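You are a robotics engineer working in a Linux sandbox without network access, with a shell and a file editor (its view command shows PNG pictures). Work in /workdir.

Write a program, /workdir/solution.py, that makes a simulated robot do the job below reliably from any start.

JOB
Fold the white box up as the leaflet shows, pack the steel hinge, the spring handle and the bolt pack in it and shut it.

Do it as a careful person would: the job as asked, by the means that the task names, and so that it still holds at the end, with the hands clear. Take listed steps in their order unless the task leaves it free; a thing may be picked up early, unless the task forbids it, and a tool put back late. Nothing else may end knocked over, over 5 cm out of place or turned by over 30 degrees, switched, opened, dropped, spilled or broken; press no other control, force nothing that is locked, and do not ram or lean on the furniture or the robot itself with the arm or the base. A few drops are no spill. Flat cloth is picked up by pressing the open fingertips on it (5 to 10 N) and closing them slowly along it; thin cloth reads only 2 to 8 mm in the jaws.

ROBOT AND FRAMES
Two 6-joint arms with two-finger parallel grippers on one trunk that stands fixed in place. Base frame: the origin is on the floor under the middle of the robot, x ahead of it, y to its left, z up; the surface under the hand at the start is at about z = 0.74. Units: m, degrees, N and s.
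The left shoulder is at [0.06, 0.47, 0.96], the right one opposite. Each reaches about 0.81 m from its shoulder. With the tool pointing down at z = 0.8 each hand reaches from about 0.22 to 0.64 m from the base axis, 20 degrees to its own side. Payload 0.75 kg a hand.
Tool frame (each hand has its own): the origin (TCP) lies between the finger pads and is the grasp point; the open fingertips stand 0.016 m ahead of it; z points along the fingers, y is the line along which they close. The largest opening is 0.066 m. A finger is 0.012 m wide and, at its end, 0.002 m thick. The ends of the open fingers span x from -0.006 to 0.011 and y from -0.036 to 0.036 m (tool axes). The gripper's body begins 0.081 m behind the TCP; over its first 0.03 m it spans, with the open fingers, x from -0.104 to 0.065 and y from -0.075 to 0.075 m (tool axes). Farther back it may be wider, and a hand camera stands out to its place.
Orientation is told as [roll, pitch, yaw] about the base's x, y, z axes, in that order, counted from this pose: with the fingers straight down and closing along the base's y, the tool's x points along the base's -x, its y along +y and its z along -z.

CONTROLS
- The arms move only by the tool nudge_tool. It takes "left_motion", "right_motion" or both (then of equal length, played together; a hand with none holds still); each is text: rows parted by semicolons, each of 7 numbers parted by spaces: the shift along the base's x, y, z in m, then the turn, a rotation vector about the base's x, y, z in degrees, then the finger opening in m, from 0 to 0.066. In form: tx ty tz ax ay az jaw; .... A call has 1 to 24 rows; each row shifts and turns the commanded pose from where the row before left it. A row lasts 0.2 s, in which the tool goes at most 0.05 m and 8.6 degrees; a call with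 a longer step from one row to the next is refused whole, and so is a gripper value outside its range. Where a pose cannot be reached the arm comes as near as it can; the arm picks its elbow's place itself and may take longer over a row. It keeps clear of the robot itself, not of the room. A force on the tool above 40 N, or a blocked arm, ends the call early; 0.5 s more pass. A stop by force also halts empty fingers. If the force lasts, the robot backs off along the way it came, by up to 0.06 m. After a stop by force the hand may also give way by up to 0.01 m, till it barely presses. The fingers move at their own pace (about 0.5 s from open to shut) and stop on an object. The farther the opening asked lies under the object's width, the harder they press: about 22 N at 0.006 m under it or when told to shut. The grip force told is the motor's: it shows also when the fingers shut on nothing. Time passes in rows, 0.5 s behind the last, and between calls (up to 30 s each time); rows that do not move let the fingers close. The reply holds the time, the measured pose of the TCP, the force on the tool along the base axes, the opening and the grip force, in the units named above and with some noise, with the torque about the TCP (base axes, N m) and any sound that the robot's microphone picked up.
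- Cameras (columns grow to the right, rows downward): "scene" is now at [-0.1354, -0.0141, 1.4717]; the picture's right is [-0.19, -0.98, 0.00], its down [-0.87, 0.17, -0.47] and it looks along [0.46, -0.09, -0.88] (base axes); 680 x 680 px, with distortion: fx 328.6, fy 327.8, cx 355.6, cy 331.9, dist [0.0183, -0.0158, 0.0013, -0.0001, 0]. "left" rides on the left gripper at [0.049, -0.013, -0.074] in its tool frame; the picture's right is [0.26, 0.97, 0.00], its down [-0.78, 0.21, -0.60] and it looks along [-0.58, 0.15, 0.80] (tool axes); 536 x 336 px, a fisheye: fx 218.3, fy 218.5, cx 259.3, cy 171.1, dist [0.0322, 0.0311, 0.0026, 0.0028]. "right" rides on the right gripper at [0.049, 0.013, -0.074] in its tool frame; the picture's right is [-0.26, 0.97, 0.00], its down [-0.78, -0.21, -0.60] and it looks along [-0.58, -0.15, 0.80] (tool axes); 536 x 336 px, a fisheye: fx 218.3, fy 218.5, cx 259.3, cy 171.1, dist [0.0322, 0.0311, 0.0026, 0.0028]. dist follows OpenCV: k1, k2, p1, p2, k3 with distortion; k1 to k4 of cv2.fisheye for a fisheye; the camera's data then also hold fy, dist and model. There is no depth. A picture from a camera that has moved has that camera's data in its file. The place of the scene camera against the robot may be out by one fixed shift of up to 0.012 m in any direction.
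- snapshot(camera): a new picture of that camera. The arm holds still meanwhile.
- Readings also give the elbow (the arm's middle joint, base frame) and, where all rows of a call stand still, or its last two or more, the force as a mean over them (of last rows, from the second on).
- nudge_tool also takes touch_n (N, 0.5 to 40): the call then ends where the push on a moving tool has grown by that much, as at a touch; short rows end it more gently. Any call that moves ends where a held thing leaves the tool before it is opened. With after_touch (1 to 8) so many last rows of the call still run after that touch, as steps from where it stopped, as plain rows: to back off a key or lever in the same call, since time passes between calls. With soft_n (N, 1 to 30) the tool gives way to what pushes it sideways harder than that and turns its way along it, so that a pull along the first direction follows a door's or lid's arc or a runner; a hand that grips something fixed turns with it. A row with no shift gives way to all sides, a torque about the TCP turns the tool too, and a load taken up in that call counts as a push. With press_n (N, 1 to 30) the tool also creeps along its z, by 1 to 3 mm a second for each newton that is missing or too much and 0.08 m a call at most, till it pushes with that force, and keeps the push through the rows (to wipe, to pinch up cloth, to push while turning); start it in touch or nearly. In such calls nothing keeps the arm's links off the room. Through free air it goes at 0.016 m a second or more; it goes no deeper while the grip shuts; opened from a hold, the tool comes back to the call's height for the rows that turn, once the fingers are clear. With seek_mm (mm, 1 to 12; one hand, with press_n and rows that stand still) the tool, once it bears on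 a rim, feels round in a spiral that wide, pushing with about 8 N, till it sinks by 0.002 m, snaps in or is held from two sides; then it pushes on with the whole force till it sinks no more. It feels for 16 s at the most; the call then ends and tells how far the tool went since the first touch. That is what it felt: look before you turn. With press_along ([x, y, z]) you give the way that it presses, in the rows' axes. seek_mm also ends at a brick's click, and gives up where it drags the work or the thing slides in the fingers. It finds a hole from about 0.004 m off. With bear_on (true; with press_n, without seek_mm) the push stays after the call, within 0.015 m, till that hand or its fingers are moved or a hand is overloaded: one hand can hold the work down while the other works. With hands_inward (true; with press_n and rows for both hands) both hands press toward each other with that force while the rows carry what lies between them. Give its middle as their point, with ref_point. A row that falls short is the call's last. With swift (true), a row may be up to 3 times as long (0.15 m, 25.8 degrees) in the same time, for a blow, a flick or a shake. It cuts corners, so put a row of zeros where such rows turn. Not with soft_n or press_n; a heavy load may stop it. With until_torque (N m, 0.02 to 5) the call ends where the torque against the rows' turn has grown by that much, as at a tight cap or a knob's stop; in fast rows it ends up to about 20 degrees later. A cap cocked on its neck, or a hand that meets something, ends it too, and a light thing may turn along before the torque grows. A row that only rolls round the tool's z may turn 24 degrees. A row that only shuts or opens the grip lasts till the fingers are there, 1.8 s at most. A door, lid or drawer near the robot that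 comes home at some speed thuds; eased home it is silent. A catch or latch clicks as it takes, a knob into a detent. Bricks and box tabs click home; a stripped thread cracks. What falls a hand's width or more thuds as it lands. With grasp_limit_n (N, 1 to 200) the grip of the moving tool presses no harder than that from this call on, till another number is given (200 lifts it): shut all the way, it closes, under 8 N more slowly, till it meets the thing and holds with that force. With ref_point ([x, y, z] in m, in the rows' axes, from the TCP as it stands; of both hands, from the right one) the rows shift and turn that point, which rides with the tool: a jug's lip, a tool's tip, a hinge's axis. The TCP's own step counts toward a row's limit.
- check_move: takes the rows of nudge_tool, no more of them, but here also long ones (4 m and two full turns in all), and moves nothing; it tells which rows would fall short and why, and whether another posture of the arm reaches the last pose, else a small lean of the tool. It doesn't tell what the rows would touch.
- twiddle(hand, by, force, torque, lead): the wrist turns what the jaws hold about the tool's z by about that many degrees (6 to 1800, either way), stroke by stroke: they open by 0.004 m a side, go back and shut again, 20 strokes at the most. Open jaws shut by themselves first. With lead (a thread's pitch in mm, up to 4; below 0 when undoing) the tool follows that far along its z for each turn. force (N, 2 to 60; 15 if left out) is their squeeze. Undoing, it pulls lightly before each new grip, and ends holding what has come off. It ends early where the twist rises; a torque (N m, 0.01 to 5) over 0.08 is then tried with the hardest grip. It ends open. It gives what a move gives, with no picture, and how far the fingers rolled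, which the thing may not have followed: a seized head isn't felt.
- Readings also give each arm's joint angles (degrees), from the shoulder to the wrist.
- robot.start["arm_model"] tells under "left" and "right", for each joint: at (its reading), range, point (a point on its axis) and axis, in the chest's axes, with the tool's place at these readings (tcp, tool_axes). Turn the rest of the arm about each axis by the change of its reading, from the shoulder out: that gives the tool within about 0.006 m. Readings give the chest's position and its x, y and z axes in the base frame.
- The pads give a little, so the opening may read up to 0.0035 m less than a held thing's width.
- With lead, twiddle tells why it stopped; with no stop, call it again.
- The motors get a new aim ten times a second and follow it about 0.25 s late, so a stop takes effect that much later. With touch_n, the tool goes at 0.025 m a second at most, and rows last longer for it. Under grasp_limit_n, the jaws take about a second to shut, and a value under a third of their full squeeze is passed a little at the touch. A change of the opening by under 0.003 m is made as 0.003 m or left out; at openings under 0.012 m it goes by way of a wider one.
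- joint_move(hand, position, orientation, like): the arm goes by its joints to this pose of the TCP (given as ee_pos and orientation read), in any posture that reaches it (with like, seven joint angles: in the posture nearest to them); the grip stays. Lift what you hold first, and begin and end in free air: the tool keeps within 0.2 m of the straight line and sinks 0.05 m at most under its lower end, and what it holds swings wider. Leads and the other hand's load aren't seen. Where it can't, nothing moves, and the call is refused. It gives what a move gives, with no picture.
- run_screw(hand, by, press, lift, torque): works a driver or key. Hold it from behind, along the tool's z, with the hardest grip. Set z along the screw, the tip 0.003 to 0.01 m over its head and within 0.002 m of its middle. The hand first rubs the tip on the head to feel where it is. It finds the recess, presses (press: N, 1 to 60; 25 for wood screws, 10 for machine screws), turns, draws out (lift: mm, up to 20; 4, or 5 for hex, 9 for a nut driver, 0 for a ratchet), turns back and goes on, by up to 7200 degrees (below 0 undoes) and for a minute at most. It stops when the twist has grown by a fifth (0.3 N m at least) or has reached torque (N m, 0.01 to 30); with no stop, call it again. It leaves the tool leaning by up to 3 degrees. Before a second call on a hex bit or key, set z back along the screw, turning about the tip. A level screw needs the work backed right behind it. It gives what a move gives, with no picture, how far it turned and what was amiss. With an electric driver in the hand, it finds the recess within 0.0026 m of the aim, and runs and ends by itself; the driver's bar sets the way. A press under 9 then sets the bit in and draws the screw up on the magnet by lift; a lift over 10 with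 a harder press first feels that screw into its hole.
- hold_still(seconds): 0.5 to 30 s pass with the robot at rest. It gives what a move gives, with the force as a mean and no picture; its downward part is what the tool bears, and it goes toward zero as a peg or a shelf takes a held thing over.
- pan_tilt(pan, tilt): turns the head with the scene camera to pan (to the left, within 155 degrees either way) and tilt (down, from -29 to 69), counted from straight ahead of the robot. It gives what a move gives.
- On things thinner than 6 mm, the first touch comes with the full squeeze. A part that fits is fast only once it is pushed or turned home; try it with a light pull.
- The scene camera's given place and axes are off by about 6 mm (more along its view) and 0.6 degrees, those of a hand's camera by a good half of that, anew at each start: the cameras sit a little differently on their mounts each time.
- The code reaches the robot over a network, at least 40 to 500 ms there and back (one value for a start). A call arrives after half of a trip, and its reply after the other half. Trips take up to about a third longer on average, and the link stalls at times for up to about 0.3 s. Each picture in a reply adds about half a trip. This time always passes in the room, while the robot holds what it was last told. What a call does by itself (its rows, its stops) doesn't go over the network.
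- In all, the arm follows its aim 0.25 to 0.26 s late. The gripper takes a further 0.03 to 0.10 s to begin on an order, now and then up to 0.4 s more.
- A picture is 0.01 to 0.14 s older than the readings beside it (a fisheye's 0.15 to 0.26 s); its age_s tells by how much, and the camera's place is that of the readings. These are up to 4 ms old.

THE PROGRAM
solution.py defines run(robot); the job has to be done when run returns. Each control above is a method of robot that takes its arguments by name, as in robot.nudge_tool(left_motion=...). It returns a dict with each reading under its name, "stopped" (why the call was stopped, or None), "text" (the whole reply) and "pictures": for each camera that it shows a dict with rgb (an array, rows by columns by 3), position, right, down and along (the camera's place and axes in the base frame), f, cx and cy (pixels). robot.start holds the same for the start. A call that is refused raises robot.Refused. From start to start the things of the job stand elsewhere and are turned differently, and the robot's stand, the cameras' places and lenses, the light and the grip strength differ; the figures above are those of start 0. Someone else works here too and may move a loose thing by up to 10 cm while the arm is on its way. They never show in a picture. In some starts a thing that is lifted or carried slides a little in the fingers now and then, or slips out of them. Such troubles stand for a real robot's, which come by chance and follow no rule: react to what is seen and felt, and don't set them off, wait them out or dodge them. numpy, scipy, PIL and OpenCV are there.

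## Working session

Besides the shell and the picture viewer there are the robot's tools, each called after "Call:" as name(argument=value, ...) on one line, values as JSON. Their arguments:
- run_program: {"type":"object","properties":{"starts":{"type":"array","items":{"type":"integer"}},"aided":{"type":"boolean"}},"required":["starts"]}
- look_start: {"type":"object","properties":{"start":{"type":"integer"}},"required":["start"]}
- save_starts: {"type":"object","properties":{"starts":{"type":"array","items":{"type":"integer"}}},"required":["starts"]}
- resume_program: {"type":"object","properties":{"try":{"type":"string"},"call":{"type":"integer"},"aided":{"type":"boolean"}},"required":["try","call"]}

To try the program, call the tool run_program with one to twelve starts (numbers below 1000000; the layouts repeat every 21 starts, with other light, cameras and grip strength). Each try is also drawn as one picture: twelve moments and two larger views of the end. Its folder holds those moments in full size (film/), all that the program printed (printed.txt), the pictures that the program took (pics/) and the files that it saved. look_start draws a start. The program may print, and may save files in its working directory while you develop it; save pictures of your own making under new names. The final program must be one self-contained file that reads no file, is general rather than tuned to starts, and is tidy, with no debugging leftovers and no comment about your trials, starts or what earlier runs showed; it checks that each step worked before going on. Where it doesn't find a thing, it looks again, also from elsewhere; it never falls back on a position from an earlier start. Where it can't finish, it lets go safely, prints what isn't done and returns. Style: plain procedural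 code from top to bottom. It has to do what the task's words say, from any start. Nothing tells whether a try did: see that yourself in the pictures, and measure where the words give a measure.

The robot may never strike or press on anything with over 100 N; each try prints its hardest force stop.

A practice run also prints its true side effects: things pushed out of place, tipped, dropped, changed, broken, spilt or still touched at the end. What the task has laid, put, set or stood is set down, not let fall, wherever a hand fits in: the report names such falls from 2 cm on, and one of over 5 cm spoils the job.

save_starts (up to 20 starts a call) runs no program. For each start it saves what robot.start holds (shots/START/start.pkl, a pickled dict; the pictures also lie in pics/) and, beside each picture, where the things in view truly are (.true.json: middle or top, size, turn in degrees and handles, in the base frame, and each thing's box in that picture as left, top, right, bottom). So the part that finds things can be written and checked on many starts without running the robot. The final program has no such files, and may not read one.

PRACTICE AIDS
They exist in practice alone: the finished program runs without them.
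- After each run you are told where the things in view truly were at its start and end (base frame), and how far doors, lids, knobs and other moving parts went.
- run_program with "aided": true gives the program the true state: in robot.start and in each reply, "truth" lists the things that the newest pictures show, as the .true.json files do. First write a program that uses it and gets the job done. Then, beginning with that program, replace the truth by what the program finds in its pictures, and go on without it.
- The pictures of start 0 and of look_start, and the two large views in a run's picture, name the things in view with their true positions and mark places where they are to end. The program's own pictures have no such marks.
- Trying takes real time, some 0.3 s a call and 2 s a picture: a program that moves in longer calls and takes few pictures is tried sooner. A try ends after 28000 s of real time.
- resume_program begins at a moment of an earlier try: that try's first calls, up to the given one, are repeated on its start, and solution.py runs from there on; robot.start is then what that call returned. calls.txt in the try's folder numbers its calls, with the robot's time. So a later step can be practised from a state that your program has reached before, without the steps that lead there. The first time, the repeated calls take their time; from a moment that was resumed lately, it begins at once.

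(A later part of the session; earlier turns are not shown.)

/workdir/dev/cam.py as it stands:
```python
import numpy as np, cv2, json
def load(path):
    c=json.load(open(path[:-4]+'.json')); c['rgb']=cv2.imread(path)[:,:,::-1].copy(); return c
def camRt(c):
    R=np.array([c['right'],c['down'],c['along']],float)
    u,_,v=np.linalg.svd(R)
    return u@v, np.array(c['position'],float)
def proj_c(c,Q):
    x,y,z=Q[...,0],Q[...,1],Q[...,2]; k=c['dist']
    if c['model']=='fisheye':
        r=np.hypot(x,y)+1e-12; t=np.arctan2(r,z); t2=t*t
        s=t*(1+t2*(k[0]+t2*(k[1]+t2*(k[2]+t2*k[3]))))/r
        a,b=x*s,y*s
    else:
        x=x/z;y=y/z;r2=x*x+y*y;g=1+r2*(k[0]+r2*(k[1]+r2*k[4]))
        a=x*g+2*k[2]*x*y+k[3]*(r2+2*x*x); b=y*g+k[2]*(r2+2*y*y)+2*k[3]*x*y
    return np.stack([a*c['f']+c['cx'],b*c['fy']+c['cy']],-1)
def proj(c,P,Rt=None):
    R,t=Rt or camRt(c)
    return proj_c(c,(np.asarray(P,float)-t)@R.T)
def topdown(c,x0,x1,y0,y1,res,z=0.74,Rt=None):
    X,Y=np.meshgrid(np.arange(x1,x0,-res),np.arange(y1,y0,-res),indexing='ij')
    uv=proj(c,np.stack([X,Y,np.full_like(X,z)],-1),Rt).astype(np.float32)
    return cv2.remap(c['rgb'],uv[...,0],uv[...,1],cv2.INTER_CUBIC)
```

```bash
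cd /workdir; ls; ls dev; cat dev/core.py; cat dev/dbg.py
```

```text
__pycache__
dev
pics
runs
shots
solution.py
start0
an1.py
an2.py
an3.py
an4.py
an5.py
an6.py
cam.py
core.py
dbg.py
e1.py
e2.py
e3.py
e4.py
e5.py
fit0.py
g1.py
g2.py
g3.py
geo.py
kin.py
lay.py
lib0.py
m.png
m0.png
m1.png
mk.py
mk.sh
mont.py
opt.py
t1.py
import cv2
import numpy as np
from scipy.ndimage import gaussian_filter, map_coordinates
from scipy.optimize import least_squares
from scipy.spatial.transform import Rotation as Rot

HANDS = ('left', 'right')
R_DOWN = np.diag([-1.0, 1.0, -1.0])
SHOULDER = {'left': np.array([0.06, 0.47, 0.96]), 'right': np.array([0.06, -0.47, 0.96])}
UPPER, FORE, WRIST = 0.306, 0.300, 0.200
TIP = 0.016
TABLE = 0.74
OPEN = 0.066
FRICTION = np.array([0.07, 0.80, 0.45, 0.25, 0.30, 0.15])
STIFFNESS = np.array([1.05, 3.0, 3.0, 1.0, 2.0, 0.5])
ZERO = np.zeros(3)
S = {}
LOG = []


def unit(v):
    v = np.asarray(v, float)
    return v / np.linalg.norm(v)


def rot(axis, deg):
    x, y, z = unit(axis)
    K = np.array([[0, -z, y], [z, 0, -x], [-y, x, 0]])
    a = np.radians(deg)
    return np.eye(3) + np.sin(a) * K + (1 - np.cos(a)) * K @ K


def rx(deg):
    c, s = np.cos(np.radians(deg)), np.sin(np.radians(deg))
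    return np.array([[1, 0, 0], [0, c, -s], [0, s, c]])


def ry(deg):
    c, s = np.cos(np.radians(deg)), np.sin(np.radians(deg))
    return np.array([[c, 0, s], [0, 1, 0], [-s, 0, c]])


def rz(deg):
    c, s = np.cos(np.radians(deg)), np.sin(np.radians(deg))
    return np.array([[c, -s, 0], [s, c, 0], [0, 0, 1]])


def fk(hand, q, frames=False):
    s = 1 if hand == 'right' else -1
    R1 = rz(s * q[0])
    elbow = SHOULDER[hand] + R1 @ ry(q[1] + 11.31) @ [0, 0, UPPER]
    R3 = R1 @ ry(q[1] + q[2] - 90)
    wrist = elbow + FORE * R3[:, 0]
    R4 = R3 @ rx(s * q[3])
    R5 = R4 @ ry(q[4])
    R6 = R5 @ rx(s * q[5])
    R = np.c_[-R6[:, 2], R6[:, 1], R6[:, 0]]
    p = wrist + WRIST * R[:, 2]
    if frames:
        sh = SHOULDER[hand]
        return p, R, [s * np.array([0, 0, 1.0]), R1[:, 1], R1[:, 1], s * R3[:, 0], R4[:, 1], s * R5[:, 0]], [sh, sh, elbow, wrist, wrist, wrist]
    return p, R


def ik(hand, p, R):
    w = p - WRIST * R[:, 2] - SHOULDER[hand]
    far = np.linalg.norm(w)
    d = min(far, UPPER + FORE - 1e-4)
    az = np.degrees(np.arctan2(w[1], w[0]))
    a = np.degrees(np.arccos((UPPER ** 2 + d ** 2 - FORE ** 2) / (2 * UPPER * d)))
    b = np.degrees(np.arccos((UPPER ** 2 + FORE ** 2 - d ** 2) / (2 * UPPER * FORE)))
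    up = 90 - np.degrees(np.arctan2(w[2], np.hypot(w[0], w[1]))) - a
    pitch = up + 90 - b
    M = (rz(az) @ ry(pitch)).T @ np.c_[R[:, 2], R[:, 1], -R[:, 0]]
    s = 1 if hand == 'right' else -1
    wrist = np.degrees([s * np.arctan2(M[1, 0], -M[2, 0]), np.arccos(np.clip(M[0, 0], -1, 1)), s * np.arctan2(M[0, 1], M[0, 2])])
    return np.r_[s * az, up - 11.31, pitch + 101.31 - up, wrist], far


def joints(hand, rep=None):
    rep = rep or S['last']
    R = Rot.from_euler('xyz', rep[hand + '_orientation'], degrees=True).as_matrix() @ R_DOWN
    return ik(hand, np.array(rep[hand + '_ee_pos'], float), R)[0]


def actual(hand):
    return fk(hand, joints(hand) + S['offset'][hand])


def tool(az, tilt, jaw_az):
    """Fingers lean by tilt with the tips toward az; jaw_az is the heading of the tool's y before leaning."""
    return rot([np.sin(np.radians(az)), -np.cos(np.radians(az)), 0], tilt) @ rz(jaw_az - 90) @ R_DOWN


def begin(robot):
    S.update(robot=robot, last=robot.start, offset={h: np.zeros(6) for h in HANDS}, cmd={}, aim={}, way={},
             sag={'left': np.array([0, 1.15, 0.8, 0, 0.05, 0]), 'right': np.array([0, 0.85, 0.25, 0, 0.1, 0])})
    for h in HANDS:
        p, R = actual(h)
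        S['aim'][h] = (p, R, OPEN, ZERO)
        place(h, p + [0, 0, 0.01], R)


def place(hand, p, R):
    pc, Rc = fk(hand, ik(hand, p, R)[0] - S['offset'][hand] - S['sag'][hand])
    e = Rot.from_matrix(Rc @ R_DOWN).as_euler('xyz', degrees=True)
    S['last'] = S['robot'].joint_move(hand=hand, position=[float(v) for v in pc], orientation=[float(v) for v in e])
    S['cmd'][hand] = (pc, Rc)
    S['aim'][hand] = (np.array(p, float), R, S['aim'][hand][2], ZERO)
    S['way'][hand] = np.zeros(6)


def between(a, b, s):
    rv = Rot.from_matrix(b[1] @ a[1].T).as_rotvec()
    return a[0] + (b[0] - a[0]) * s, Rot.from_rotvec(rv * s).as_matrix() @ a[1]


def span(a, b, step, turn):
    angle = np.degrees(Rot.from_matrix(b[1] @ a[1].T).magnitude())
    return max(1, int(np.ceil(max(np.linalg.norm(b[0] - a[0]) / step, angle / turn) - 1e-6)))


def move(step=0.03, turn=7.0, rest=0, **kw):
    paths = {h: kw.pop(h) for h in HANDS if h in kw}
    paths = {h: [v] if isinstance(v, tuple) else v for h, v in paths.items()}
    cmds = {h: [] for h in paths}
    for k in range(max(len(v) for v in paths.values())):
        ends = {h: v[min(k, len(v) - 1)] for h, v in paths.items()}
        starts = {h: S['aim'][h] for h in paths}
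        n = max(max(span(starts[h], ends[h], step, turn), int(np.linalg.norm(ends[h][3] - starts[h][3]) / 4)) for h in paths)
        for i in range(1, n + 1):
            new, old = {}, {}
            for h in paths:
                p, R = between(starts[h], ends[h], i / n)
                q = ik(h, p, R)[0]
                S['way'][h] = np.clip(S['way'][h] + (q - ik(h, *S['aim'][h][:2])[0]) / 0.15, -1, 1)
                force = starts[h][3] + (ends[h][3] - starts[h][3]) * i / n
                S['aim'][h] = (p, R, ends[h][2], force)
                axes, points = fk(h, q, True)[2:]
                strain = np.cross(axes, p + TIP * R[:, 2] - points) @ force / STIFFNESS
                new[h] = fk(h, q - S['offset'][h] - S['sag'][h] + FRICTION * S['way'][h] + strain)
                old[h] = cmds[h][-1] if cmds[h] else S['cmd'][h]
            m = max(span(old[h], new[h], 0.049, 8.5) for h in paths)
            for h in paths:
                cmds[h] += [between(old[h], new[h], j / m) + (ends[h][2],) for j in range(1, m + 1)]
    for h in paths:
        cmds[h] += [cmds[h][-1]] * rest
    for i in range(0, len(next(iter(cmds.values()))), 24):
        args = dict(kw)
        for h in paths:
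            rows = []
            for b in cmds[h][i:i + 24]:
                a = S['cmd'][h]
                row = [*(b[0] - a[0]), *Rot.from_matrix(b[1] @ a[1].T).as_rotvec(degrees=True), b[2]]
                rows.append(' '.join('%.6f' % v for v in row))
                S['cmd'][h] = b[:2]
            args[h + '_motion'] = '; '.join(rows)
        rep = S['last'] = S['robot'].nudge_tool(**args)
        record(rep)
        if rep['stopped'] or 'out of reach' in rep['text']:
            for h in paths:
                S['cmd'][h] = fk(h, joints(h))
                S['aim'][h] = actual(h) + (S['aim'][h][2], ZERO)
            return False
    return True


def at(x, y, z, lean, heading, jaw=0.0, side=0):
    """Pose with the fingertips' middle (or the finger on that side of the tool's y) at a box place in mm."""
    c, a = S['box']
    R = tool(np.degrees(np.arctan2(lean[1], lean[0])) + a, np.hypot(*lean), heading + a)
    return (c + rz(a) @ np.array([x, y, z]) / 1000 - TIP * R[:, 2] - side * jaw / 2 * R[:, 1], R, jaw, ZERO)


def shift(h, d=ZERO, jaw=None, push=ZERO):
    p, R, j, _ = S['aim'][h]
    return (p + rz(S['box'][1]) @ d / 1000, R, j if jaw is None else jaw, rz(S['box'][1]) @ push)


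def turned(pose, point, axis, deg, lift=0.0):
    """The pose swung about a line of the box (mm) and raised by lift (mm)."""
    c, a = S['box']
    o = c + rz(a) @ np.array(point, float) / 1000
    Q = rot(rz(a) @ np.array(axis, float), deg)
    return (o + Q @ (pose[0] - o) + [0, 0, lift / 1000], Q @ pose[1]) + pose[2:]


def cs(deg):
    return np.cos(np.radians(deg)), np.sin(np.radians(deg))


def grip_side(th, x, lean, jaw=0.0, r=16, rise=0.0, flip=0):
    """The hand on the left side wall when that stands at th degrees."""
    return turned(at(x, -86.5, 1.5 + r, (lean, 0), 90 + flip, jaw), (0, -86.5, 1.5), (-1, 0, 0), th - 90, rise)


def grip_ear(sx, sy, phi, flip, jaw=0.0, z=30, r=27, side=87):
    pose = turned(at(sx * (78.3 + r), sy * 86.5, z, (0, 0), 90 + flip, jaw), (sx * 78.3, sy * 86.5, 0), (0, 0, -sx * sy), phi)
    return turned(pose, (0, sy * 86.5, 1.5), (sy, 0, 0), side - 90)

import pickle, base64, traceback
T = {}
STATES = {}
SHORT = {'right side': 'RS', 'left side': 'LS', 'right front ear': 'RF', 'left front ear': 'LF', 'right back ear': 'RB', 'left back ear': 'LB', 'front wall': 'FW', 'wall top': 'WT', 'inner wall': 'IW', 'back wall': 'BW', 'lid': 'LID', 'left lid wing': 'LW', 'right lid wing': 'RW', 'lid flap': 'FL'}
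def slim(rep): return {k: v for k, v in rep.items() if k not in ('pictures', 'text')}
class Proxy:
    def __init__(s, r): s.r = r; s.start = r.start; s.Refused = r.Refused
    def __getattr__(s, k):
        def f(**kw):
            rep = getattr(s.r, k)(**kw); S['calls'] = S.get('calls', 0) + 1
            truth(rep)
            if k == 'snapshot': LOG.append({'snap': kw['camera'], 'n': S['calls'], 'pic': rep['pictures'][kw['camera']], 'rep': slim(S['last']), 'T': dict(T)})
            elif k != 'check_move':
                odd = [l[:200] for l in rep['text'].split('\n') if l and not l.startswith(('clock', 'left_', 'right_', 'chest', 'head', 'stops so far')) and 'joints allow' not in l]
                if odd: print('   !!', S['calls'], odd)
            return rep
        return f
def record(rep): pass
def snap(c): return S['robot'].snapshot(camera=c)['pictures'][c]
def truth(rep=None):
    for t in (rep or S['last']).get('truth', []): T[t['name'].replace('white box ', '')] = t
    return T
def true_box():
    t = truth()['white box']; a = t['yaw'] - 90.0
    return np.array([t['centre'][0], t['centre'][1], 0.74]), (a + 180) % 360 - 180
def ang(k): return truth()[[n for n, v in SHORT.items() if v == k][0]]['now']
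def log(tag, hands=()):
    t = truth(); r = S['last']
    if 'white box' not in t: return print(tag)
    c, a = true_box()
    s = '%3d %-7s s%.0f n%.0f a%.0f%s |' % (S['calls'], tag, (c[0] + c[1]) * 707.1, (c[0] - c[1]) * 707.1, a, ' TILT%s' % t['white box']['tilt'] if t['white box']['tilt'] else '')
    s += ' '.join('%s%.0f' % (v, t[k]['now']) for k, v in SHORT.items() if k in t and abs(t[k]['now']) > 0.9)
    for h in HANDS:
        if h[0] not in hands: continue
        p, R = actual(h); pc = S['aim'][h][0]
        f = lambda v: ','.join('%.0f' % x for x in v)
        s += ' | %s %s e %s F %s j%.0f' % (h[0], f(rz(-a) @ (p + TIP * R[:, 2] - c) * 1000), f(rz(-a) @ (p - pc) * 1000), f(rz(-a) @ r[h + '_contact_force']), r[h + '_opening'] * 1000)
    print(s)
def run(robot):
    robot = Proxy(robot); todo = list(STAGES)
    if RESUME:
        S.update(pickle.loads(base64.b64decode(RESUME[1]))); S.update(robot=robot, last=robot.start)
        todo = RESUME[2] or todo[todo.index(RESUME[0]):]
        snap('scene')
    else:
        S['robot'] = robot; S['last'] = robot.start
    try:
        for name in todo:
            STATES[name] = pickle.dumps({k: v for k, v in S.items() if k not in ('robot', 'last')})
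            globals()[name]()
        STATES['end'] = pickle.dumps({k: v for k, v in S.items() if k not in ('robot', 'last')})
    except Exception: print(traceback.format_exc()[-700:])
    pickle.dump(LOG, open('log.pkl', 'wb')); pickle.dump(STATES, open('states.pkl', 'wb'))
```

```bash
cd /workdir; cat dev/e5.py; cat dev/mk.py
```

```text
DOWN = [0, 0, -1]
def wait(s): S['last'] = S['robot'].hold_still(seconds=s)
def look(): S['box'] = true_box()
def lane(s, n, z=0): return np.array([(s + n) * 0.7071, (s - n) * 0.7071, TABLE + z])
def swing(h, pose, floor=0.0):
    """Waypoints from the present aim to a pose, evenly in the joints and no lower than both ends."""
    a = S['aim'][h]; q0, q1 = ik(h, *a[:2])[0], ik(h, *pose[:2])[0]
    n = int(np.abs(q1 - q0).max() / 15) + 1; path = []
    for s in np.linspace(0, 1, n + 1)[1:-1]:
        p, R = fk(h, q0 + (q1 - q0) * s)
        p[2] = max(p[2], a[0][2] + (pose[0][2] - a[0][2]) * s)
        path.append((p, R, pose[2], ZERO))
    return path + [pose]
def go(**kw): return move(**{h: swing(h, p) for h, p in kw.items()}, step=0.04, turn=8)
def lift(h, d=(0, 0, 40)):
    move(**{h: shift(h, np.array(d, float))}, step=0.015); p, R = actual(h); place(h, p + [0, 0, 0.003], R)
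def hold(h, H, F=8):
    move(**{h: [H(25), H(6)]}, step=0.012); move(**{h: H(6)}, rest=3, press_n=F, press_along=DOWN, bear_on=True)
def setup():
    begin(S['robot']); snap('scene'); look()
    S['offset'] = {'left': np.array([-0.5, 0.11, -0.25, 0.51, 1.72, -0.79]), 'right': np.array([-1.05, 0.69, -0.82, 2.19, 1.36, -2.05])}
    for h in HANDS: S['aim'][h] = actual(h) + (S['aim'][h][2], ZERO)
    S['edge'] = 0.195
    move(left=(np.array([0.36, 0.28, 0.92]), R_DOWN, 0.06, ZERO))
def tow(c, a, y=-47, t0=14, t1=30):
    look(); c0, a0 = S['box']
    H = lambda x, z, t=t0: at(x, y, z, (t, 0), 0, 0.03, -1)
    go(right=H(62, 30)); move(right=H(62, 5), step=0.01)
    move(right=[H(62, 5), H(92, 5)], step=0.004, press_n=5, press_along=DOWN); log('slot', 'r')
    path = []; start = c0 + rz(a0) @ [0.018, 0, 0]
    for s in np.linspace(0, 1, 9)[1:]:
        S['box'] = (start + (c - start) * s, a0 + (a - a0) * s); path.append(H(75, 5, t0 + (t1 - t0) * s))
    move(right=path, step=0.01, turn=3, press_n=5, press_along=DOWN); log('towed', 'r')
    lift('right', (-10, 0, 40)); log('off', 'r')
def bring():
    tow(lane(0.28, S['edge'] + 0.055), 53); look()
def arc(th, sy, r=42): return sy * (86.5 + r * cs(th)[0]), 1.5 + r * cs(th)[1]
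def side1():
    G = lambda th, jaw=0.0, r=16, rise=0.0: grip_side(th, -35, 20, jaw, r, rise)
    LP = lambda z: at(65, 118, z, (-15, -10), 90)
    back = G(42, OPEN, 16, 19); out = lambda d: (back[0] + rz(S['box'][1]) @ np.array(d) / 1000,) + back[1:]
    go(left=LP(60), right=out([0, -45, 50])); move(left=LP(12), right=out([0, -45, 0]), step=0.015)
    move(left=LP(-4), step=0.005); log('tilt', 'l'); print(T['left side']['centre'])
    move(right=back, step=0.01); log('under', 'r'); snap('right')
    move(right=G(42, 0, 16, 19), rest=3); log('pinch', 'r')
    move(left=LP(90), right=G(45, r=19), step=0.01); log('down', 'r')
    move(right=[G(t, r=19) for t in range(55, 136, 10)], step=0.01, turn=6); log('top', 'r'); wait(8)
    move(right=[G(t, r=19) for t in range(125, 84, -10)], step=0.01, turn=6); log('back', 'r')
    carry(lane(0.31, S['edge'] + 0.07), 48)
def carry(c, a):
    G = lambda jaw=0.0, r=19, rise=0.0: grip_side(85, -35, 20, jaw, r, rise)
    c0, a0 = S['box']; path = []
    for s in np.linspace(0, 1, 5)[1:]:
        S['box'] = (c0 + (c - c0) * s, a0 + (a - a0) * s); path.append(G(rise=1))
    move(right=path, step=0.01, turn=4); log('carried', 'r')
    move(right=G(0.03), rest=2); move(right=G(0.03, 90), step=0.02); log('free')
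def side2():
    look()
    L = lambda y, z, ly=-25: at(45, y, z, (-28, ly), 90, 0.04, 1)
    HR = lambda z: at(-10, -10, z, (21, 20), 6)
    go(left=L(160, 80)); go(right=HR(90)); move(left=L(160, -14), step=0.02); hold('right', HR, 10); log('hold', 'r')
    A = lambda th: L(*arc(th, 1), -25 + max(th, 0) / 10)
    move(left=[A(th) for th in list(range(-20, 131, 10)) + [136]], step=0.01); wait(8); log('top', 'lr')
    move(left=[A(th) for th in range(130, 49, -10)] + [L(125, 90, -12)], step=0.012); lift('right', (0, 0, 80)); log('rest')
def turn_box():
    look(); G = lambda jaw=0.0, r=19: grip_side(80, -35, 20, jaw, r)
    go(right=G(0.04, 90), left=at(130, 130, 130, (0, 0), 90)); move(right=G(0.04), step=0.015); move(right=G(), rest=3)
    carry(lane(0.275, S['edge'] + 0.065), 78)
def ear(h, sx, sy, flip, top, pause=0):
    look(); E = lambda phi, jaw=0.0, z=30: grip_ear(sx, sy, phi, flip, jaw, z)
    go(**{h: E(0, 0.05, 85)}); move(**{h: E(0, 0.05)}, step=0.015); move(**{h: E(0)}, rest=3); log('pinch', h[0])
    move(**{h: [E(t) for t in np.linspace(0, top, 12)]}, step=0.01); log('ear', h[0])
    if pause: wait(pause)
    move(**{h: [E(t) for t in np.linspace(top, 85, 5)]}, step=0.01); move(**{h: E(85, 0.025)}, rest=2); move(**{h: E(85, 0.025, 90)}, step=0.02); log('rest')
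def ears_front():
    look(); HR = lambda z: at(-150, -10, z, (10, 0), 90)
    go(right=HR(90)); hold('right', HR, 6)
    ear('left', 1, 1, 0, 145); ear('left', 1, -1, 180, 145); lift('right', (0, 0, 90))
def ears_back():
    look(); HL = lambda z: at(115, -40, z, (-20, 0), 0)
    go(left=HL(90)); hold('left', HL, 6)
    ear('right', -1, -1, 0, 150, 8); ear('right', -1, 1, 0, 150, 8); lift('left', (0, 0, 90)); snap('scene')
def front():
    look(); HR = lambda z: at(-17, -15, z, (20, 12), -10)
    L = lambda x, y, z, lean, jaw=0.0: at(x, y, z, lean, 0, jaw, -1)
    go(left=L(225, 35, 60, (-50, 5)), right=HR(90)); move(left=L(225, 35, -28, (-50, 5)), step=0.02); hold('right', HR, 10); log('hold', 'r')
    A = lambda th: L(81.5 + (97 - th / 20) * cs(th)[0], 35 - th * 0.3, (97 - th / 20) * cs(th)[1], (-50 + max(th, 0) * 0.4, 5 - th * 0.17))
    move(left=[A(th) for th in (-17, -10, 0, 10)], step=0.008); log('hook', 'l')
    move(left=[A(th) for th in range(20, 51, 10)], step=0.01); log('50', 'l')
    move(left=[A(th) for th in range(60, 81, 10)], step=0.01); log('80', 'l')
def B(x, z, jaw=0.0, lean=-10): return at(x, 8, z, (lean, -10), 0, jaw, -1)
def roll():
    for x, z, j in ((82, 92, 0), (68, 90, .0), (55, 82, .0), (46, 70, .0), (42, 58, .0), (42, 50, 0), (50, 45, 0), (58, 42, 0)):
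        move(left=B(x, z, j), step=0.006); log('roll', 'l')
    snap('scene'); snap('right')
STAGES = ['setup', 'bring', 'side1', 'side2', 'turn_box', 'ears_front', 'ears_back', 'front', 'roll']
#!/usr/bin/env python3
"""mk.py files... [-r RUN STAGE] [-t stage,stage]"""
import sys,pickle,base64,glob,py_compile,argparse
a=argparse.ArgumentParser();a.add_argument('files',nargs='+');a.add_argument('-r',nargs=2);a.add_argument('-t');a=a.parse_args()
src=''.join(open('/workdir/dev/'+f).read() for f in a.files)
if a.r:
    d=sorted(glob.glob('/workdir/runs/%s*'%a.r[0]))[0]; st=pickle.load(open(d+'/states.pkl','rb'))[a.r[1]]
    src+='\nRESUME = %r\n'%((a.r[1],base64.b64encode(st).decode(),a.t.split(',') if a.t else None),)
    print('try',d.split('/')[-1],'call',pickle.loads(st)['calls'])
else: src+='\nRESUME = None\n'+('STAGES = %r\n'%a.t.split(',') if a.t else '')
open('/workdir/solution.py','w').write(src); py_compile.compile('/workdir/solution.py',doraise=True)
```

```bash
cd /workdir; ls runs; ls runs/030_start5 runs/030_start5/film runs/030_start5/pics; tail -30 runs/030_start5/printed.txt; cat dev/geo.py dev/opt.py dev/g3.py dev/mont.py
```

```text
002_start0
003_start0
004_start0
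005_start5
006_start5
007_start5
008_start0
008_start5
009_start18
009_start5
010_start5
011_start5
012_start5
013_start5
014_start5
015_start5
016_start5
017_start5
018_start5
019_start5
020_start5
021_start5
022_start5
023_start5
024_start5
025_start5
026_start5
027_start5
028_start5
029_start5
030_start5
runs/030_start5:
calls.txt
film
film.png
log.pkl
pics
printed.txt
solution.py
states.pkl

runs/030_start5/film:
00_194s.png
01_194s.png
02_194s.png
03_195s.png
04_195s.png
05_206s.png
06_206s.png
07_218s.png
08_218s.png
09_225s.png
10_225s.png
11_225s.png

runs/030_start5/pics:
108_scene.json
108_scene.png
109_scene.json
109_scene.png
128_scene.json
128_scene.png
129_right.json
129_right.png
 87 hold    s278 n264 a74 |RS80 LS79 RF70 LF74 RB85 LB84 | r -19,-13,0 e 1,1,-6 F -5,3,13 j0
 88 hook    s279 n263 a74 |RS80 LS79 RF70 LF74 RB85 LB84 FW13 WT8 IW7 | l 179,30,16 e 6,-3,-1 F 2,-5,-5 j0
 89 50      s279 n265 a73 |RS76 LS78 RF73 LF75 RB85 LB84 FW44 WT12 IW11 | l 145,20,77 e 6,-6,4 F 3,1,-1 j0
 90 80      s279 n265 a73 |RS72 LS74 RF85 LF85 RB85 LB84 FW78 WT7 IW6 | l 97,10,95 e 3,-6,3 F 3,5,1 j0
 91 roll    s280 n266 a73 |RS72 LS74 RF89 LF89 RB85 LB84 FW88 WT7 IW6 | l 80,10,95 e 1,-3,3 F 5,7,1 j0
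 92 roll    s280 n266 a73 |RS72 LS74 RF96 LF97 RB85 LB84 FW92 WT8 IW6 | l 72,7,93 e 7,-6,2 F 5,6,3 j0
 93 roll    s280 n266 a73 |RS72 LS73 RF110 LF115 RB85 LB84 FW96 WT13 IW10 | l 62,3,86 e 11,-10,4 F 8,5,4 j0
 94 roll    s280 n266 a73 |RS70 LS71 RF122 LF126 RB85 LB84 FW99 WT31 IW12 | l 53,1,76 e 11,-12,6 F 6,5,5 j0
 95 roll    s280 n266 a73 |RS69 LS69 RF134 LF132 RB85 LB84 FW102 WT47 IW12 | l 45,1,67 e 7,-12,9 F 7,5,9 j0
 96 roll    s280 n266 a73 |RS70 LS70 RF140 LF140 RB85 LB84 FW103 WT51 IW12 | l 43,1,64 e 5,-12,14 F 6,4,18 j0
 97 roll    s280 n266 a73 |RS71 LS71 RF141 LF141 RB85 LB84 FW103 WT52 IW12 | l 43,1,64 e -3,-12,19 F -1,-4,13 j0
 98 roll    s281 n265 a73 |RS70 LS70 RF141 LF141 RB85 LB84 FW102 WT53 IW12 | l 44,1,64 e -9,-11,22 F -5,-7,9 j0
exec(open('/workdir/dev/core.py').read())
np.set_printoptions(precision=0,suppress=True,linewidth=200)
def spheres(h,pose):
    p,R,jaw=pose[:3]; q,far=ik(h,p,R); _,_,ax,pt=fk(h,q,True); s=1 if h=='right' else -1
    L=[(0,k*(jaw/2+d),z,r) for k in(-1,1) for d,z,r in((.001,.012,.004),(.005,-.005,.008),(.009,-.025,.012),(.014,-.045,.016),(.018,-.065,.02))]
    L+=[(0,y,-.097,.022) for y in(-.055,-.028,0,.028,.055)]+[(.049,s*.013,-.074,.017),(.03,0,-.09,.012),(-.08,0,-.11,.03),(-.05,0,-.13,.02),(0,0,-.13,.03),(0,0,-.165,.03),(0,0,-.2,.035)]
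    L=np.array(L); C=p+L[:,:3]@R.T; r=L[:,3]
    t=np.linspace(.1,1,10)[:,None]
    return np.r_[C,pt[3]+(pt[2]-pt[3])*t],np.r_[r,[.035]*3,[.025]*5,.04,.04],q,far
def clear(h,pose):
    C,r,q,far=spheres(h,pose)
    d=np.c_[np.maximum(C[:,0]-.18,0),np.maximum(abs(C[:,2]-.82)-.013,0)]
    deck=(np.hypot(*d.T)-r).min()
    n=(C[:,0]-C[:,1])*.707; s=(C[:,0]+C[:,1])*.707
    leaf=np.where((s<.36)&(C[:,2]<1.04),(.65+(C[:,2]-.74)*.4-n)*.93-r,1).min()
    return deck*1000,((C[:,2]-r)[10:].min()-.74)*1000,leaf*1000,q,far*1000
def gap(a,b):
    A,ra=spheres('left',a)[:2];B,rb=spheres('right',b)[:2]
    return (np.linalg.norm(A[:,None]-B,axis=2)-ra[:,None]-rb).min()*1000
def chk(tag,left=None,right=None):
    o='%-10s'%tag
    P={h:([v] if isinstance(v,tuple) else v) for h,v in(('left',left),('right',right)) if v is not None}
    for h,v in P.items():
        c=[clear(h,x) for x in v]; Q=np.array([x[3] for x in c])
        o+=' %s deck%4.0f tab%4.0f leaf%4.0f far%4.0f pitch%3.0f..%3.0f q4 %4.0f..%4.0f q6 %4.0f..%4.0f |'%(h[0],min(x[0] for x in c),min(x[1] for x in c),min(x[2] for x in c),max(x[4] for x in c),Q[:,4].min(),Q[:,4].max(),Q[:,3].min(),Q[:,3].max(),Q[:,5].min(),Q[:,5].max())
    if len(P)==2: o+=' gap %.0f'%min(gap(a,b) for a in P['left'] for b in P['right'])
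    print(o)
def cs(th): return np.cos(np.radians(th)), np.sin(np.radians(th))
def put(s,n,a=45): S['box']=(np.array([(s+n)*.7071,(s-n)*.7071,.74]),a)
from geo import *
from scipy.optimize import differential_evolution, minimize
def P(x,y,z,lx,ly,ja,jaw=0.,side=0): return at(x,y,z,(lx,ly),ja,jaw,side)
def margins(left,right):
    m=[];sp={}
    for h,v in (('left',left),('right',right)):
        if not v: continue
        sp[h]=[spheres(h,x) for x in v]
        for C,r,q,far in sp[h]:
            d=np.hypot(np.maximum(C[:,0]-.18,0),np.maximum(abs(C[:,2]-.82)-.013,0))
            n=(C[:,0]-C[:,1])*.707; s=(C[:,0]+C[:,1])*.707
            leaf=np.where((s<.40)&(C[:,2]<1.04),(.62+(C[:,2]-.74)*.4-n)*.93-r,1).min()
            tab=np.where(n+r>.18,C[:,2]-r-.74,1)[10:].min()
            m+=[(d-r).min()*1000,tab*1000+20,leaf*1000,(.606-far)*1000+15,(q[4]-10)*2.5,(115-q[4])*2.5,(175-abs(q[5]))*1.5,(120-abs(q[3]))]
    if len(sp)==2:
        A=np.concatenate([x[0] for x in sp['left']]);ra=np.concatenate([x[1] for x in sp['left']]);B=np.concatenate([x[0] for x in sp['right']]);rb=np.concatenate([x[1] for x in sp['right']])
        m.append((np.linalg.norm(A[:,None]-B,axis=2)-ra[:,None]-rb).min()*1000)
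    return np.array(m)
def best(tag,f,bounds,cap=45,reg=None,tries=5):
    b=np.array(bounds,float); rng=np.random.default_rng(0)
    def cost(u):
        v=b[:,0]+(b[:,1]-b[:,0])*u; m=margins(*f(*v))
        return np.log(np.exp(-np.minimum(m,cap+20)/5).sum())*5+(reg(*v) if reg else 0)
    U=rng.random((150,len(b))); U=U[np.argsort([cost(u) for u in U])[:tries]]
    R=sorted((minimize(cost,u,bounds=[(0,1)]*len(b),method='L-BFGS-B',options=dict(maxiter=25,eps=1e-3)) for u in U),key=lambda r:r.fun)
    for r in R[:2]:
        v=b[:,0]+(b[:,1]-b[:,0])*r.x; L,Rr=f(*v); print(tag,v,'min %.0f'%margins(L,Rr).min()); chk('',L or None,Rr or None)
def walls(h,pose,W):
    C,r=spheres(h,pose)[:2]; c,a=S['box']; Q=(C-c)@rz(a)*1000
    return min((np.linalg.norm(np.maximum(np.maximum(np.array(lo)-Q,Q-np.array(hi)),0),axis=1)-r*1000).min() for lo,hi in W)
TRAY=[((-78,85,0),(78,96,53)),((-78,-96,0),(78,-85,53)),((-84,28,0),(-72,90,60)),((-84,-90,0),(-72,-28,60))]
from opt import *
put(.278,.262,76)
f=lambda ly0,lx,ly,hx,hy,hlx,hly,hja:([P(215,35,-14,-45,ly0,0),P(170,35,-14,-45,ly0,0)]+[P(x,y,z,lx,ly,0,j,-1) for x,y,z,j in((83,10,90,.06),(45,0,56,.045))],[P(hx,hy,3,hlx,hly,hja)])
best('front',f,[(-15,15),(-12,0),(-20,10),(-35,0),(-30,30),(0,45),(-20,20),(-30,200)],reg=lambda *v:max(0,8-walls('right',f(*v)[1][0],TRAY))*3)
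import cv2, numpy as np, sys
def mont(files, out, cols=2, scale=1.0, rot=False, gain=1.0):
    ims=[]
    for f in files:
        im=cv2.imread(f)
        if rot: im=im[::-1,::-1]
        im=cv2.resize(im,None,fx=scale,fy=scale,interpolation=cv2.INTER_CUBIC if scale>1 else cv2.INTER_AREA)
        if gain!=1: im=np.clip(255*(im/255.)**(1/gain),0,255).astype(np.uint8)
        cv2.putText(im,f.split('/')[-1][:-4],(5,18),0,0.55,(0,255,255),1)
        ims.append(im)
    H=max(i.shape[0] for i in ims);W=max(i.shape[1] for i in ims)
    ims=[cv2.copyMakeBorder(i,0,H-i.shape[0],0,W-i.shape[1],0) for i in ims]
    while len(ims)%cols: ims.append(np.zeros_like(ims[0]))
    cv2.imwrite(out,np.vstack([np.hstack(ims[i:i+cols]) for i in range(0,len(ims),cols)]))
if __name__=='__main__':
    import argparse
    a=argparse.ArgumentParser();a.add_argument('files',nargs='+');a.add_argument('-o',default='/workdir/dev/m.png');a.add_argument('-c',type=int,default=2);a.add_argument('-s',type=float,default=1);a.add_argument('-r',action='store_true');a.add_argument('-g',type=float,default=1)
    a=a.parse_args();mont(a.files,a.o,a.c,a.s,a.r,a.g)
```

View /workdir/start0/pics/000_scene.png

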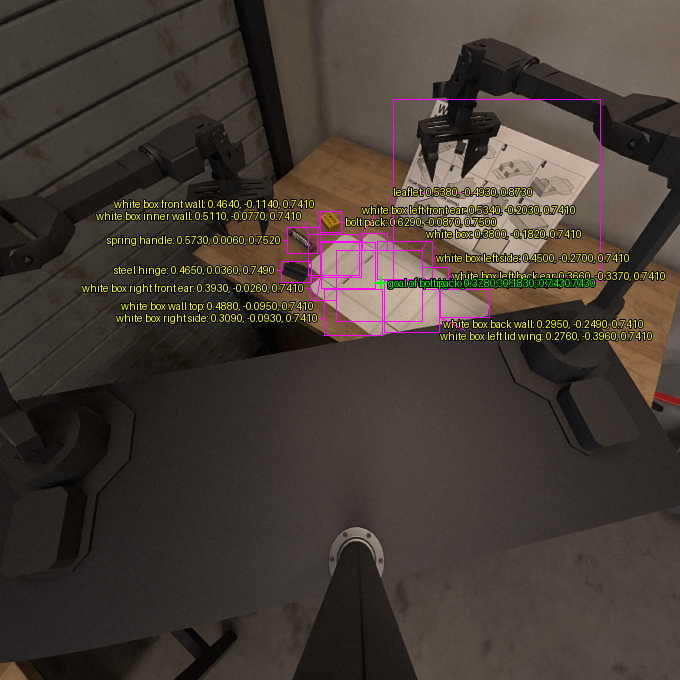

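```bash
cd /workdir; python3 dev/mont.py runs/030_start5/film/11_225s.png runs/030_start5/film/00_194s.png -c 2 -g 1.3; python3 -c "
import cv2; print(cv2.imread('/workdir/dev/m.png').shape)"; cat shots/5/*.true.json 2>/dev/null | head -c 100; ls shots/5 shots/5/*
```

```text
(400, 1280, 3)
shots/5/start.pkl

shots/5:
pics
start.pkl

shots/5/pics:
000_left.json
000_left.png
000_left.true.json
000_right.json
000_right.png
000_right.true.json
000_scene.json
000_scene.png
000_scene.true.json
```

View /workdir/dev/m.png

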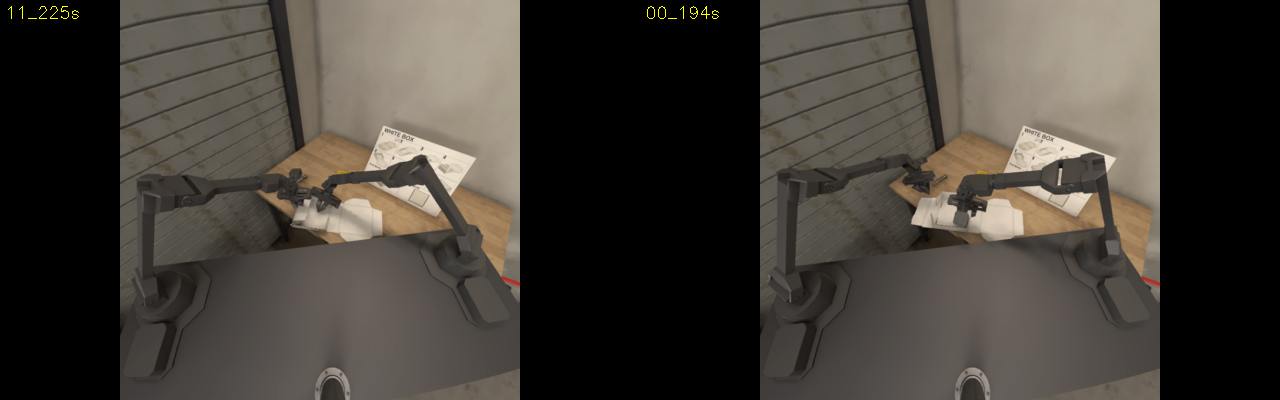

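```bash
cd /workdir; grep -n "half" -A8 dev/fit0.py | head -30; for r in 019 020 021 022 023 024 025 026 027 028; do echo == $r; grep -E "(LS|RS)1[3-9][0-9]" -A2 runs/${r}_start5/printed.txt | cut -c1-170 | head -8; done
```

```text
5:half=np.array([(191.5,0),(191.5,31),(194.5,33),(194.5,62),(191.5,64),(191.5,82),(141.5,84.5),(134.5,86.5),(136.8,89),(136.8,128),(118,138),(78.3,138),(78.3,139.5),(-78.3,139.5),(-78.3,138),(-118,138),(-136.8,128),(-136.8,89.5),(-140,83),(-146,100),(-165,116),(-190,127),(-264,127),(-283,83),(-287.5,80),(-331.5,68),(-331.5,0)])/1000
6:def outline_pts(half,step=0.005):
7-    P=[];N=[]
8-    for sg in (1,-1):
9:        h=half*[1,sg]
10-        for a,b in zip(h[:-1],h[1:]):
11-            L=np.linalg.norm(b-a)
12-            if L<0.012: continue
13-            d=(b-a)/L; n=np.array([d[1],-d[0]])*sg
14-            for s in np.arange(0.003,L-0.002,step): P.append(a+s*d);N.append(n)
15-    return np.array(P),np.array(N)
16:def fit(c,box,half=half,zt=0.743):
17-    x,y,a=box; Rb=Rot.from_euler('z',a,degrees=True).as_matrix()
18:    P,N=outline_pts(half)
19-    P=np.c_[P,np.zeros(len(P))]@Rb.T+[x,y,zt]; N=np.c_[N,np.zeros(len(N))]@Rb.T
20-    im=gaussian_filter(c['rgb'].astype(float),(0.7,0.7,0))+2
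21-    R0,t0=camRt(c)
22-    f=lambda q:(R0@Rot.from_rotvec(q[:3]).as_matrix().T,t0+q[3:])
23-    q=np.zeros(6)
24-    for w in (30,20,12,6,4,3):
25-        uv=proj(c,P,f(q)); n=proj(c,P+N*0.001,f(q))-uv; n/=np.linalg.norm(n,axis=1)[:,None]
26-        s=np.arange(-w-3,w+3.01,0.5)
== 019
== 020
== 021
top     box 417 -64 a47 |RS133
rest    box 417 -64 a47 |RS78
pinch   box 422 -70 a47 |RS77 | l -47,94,23 e -2,-5,2 F 0,3,2
== 022
== 023
== 024
== 025
== 026
== 027
 18 top     s277 n262 a53 |RS-1 LS134 | r -35,-66,18 e 4,9,5 F -4,1,9 j2
 20 back    s276 n263 a53 |RS-1 LS85 | r -34,-88,25 e 4,-1,8 F -9,-0,14 j2
 21 carried s286 n260 a76 |LS84 | r -36,-89,25 e 1,-3,7 F -7,4,10 j2
== 028
 19 top     s277 n260 a53 |RS-1 LS134 | r -37,-67,17 e 2,7,2 F -5,2,6 j2
 21 back    s276 n263 a53 |RS-1 LS85 | r -36,-88,24 e 2,-1,3 F -8,1,9 j2
 22 carried s308 n263 a50 |RS-1 LS85 | r -36,-88,24 e 1,1,2 F -9,0,8 j2
--
 31 top     s313 n268 a50 |RS135 LS79 RF-1 RB-1 | l 43,40,37 e 2,-2,2 F 1,7,3 j40 | r -11,-9,0 e 3,-4,-6 F -8,-1,12 j0
 34 rest    s311 n267 a50 |RS79 LS79 RF-1 RB-1
 38 carried s276 n256 a78 TILT1 |RS79 LS84 RF-1 RB-1 | r -40,-88,17 e -2,3,-4 F -5,5,2 j2
```

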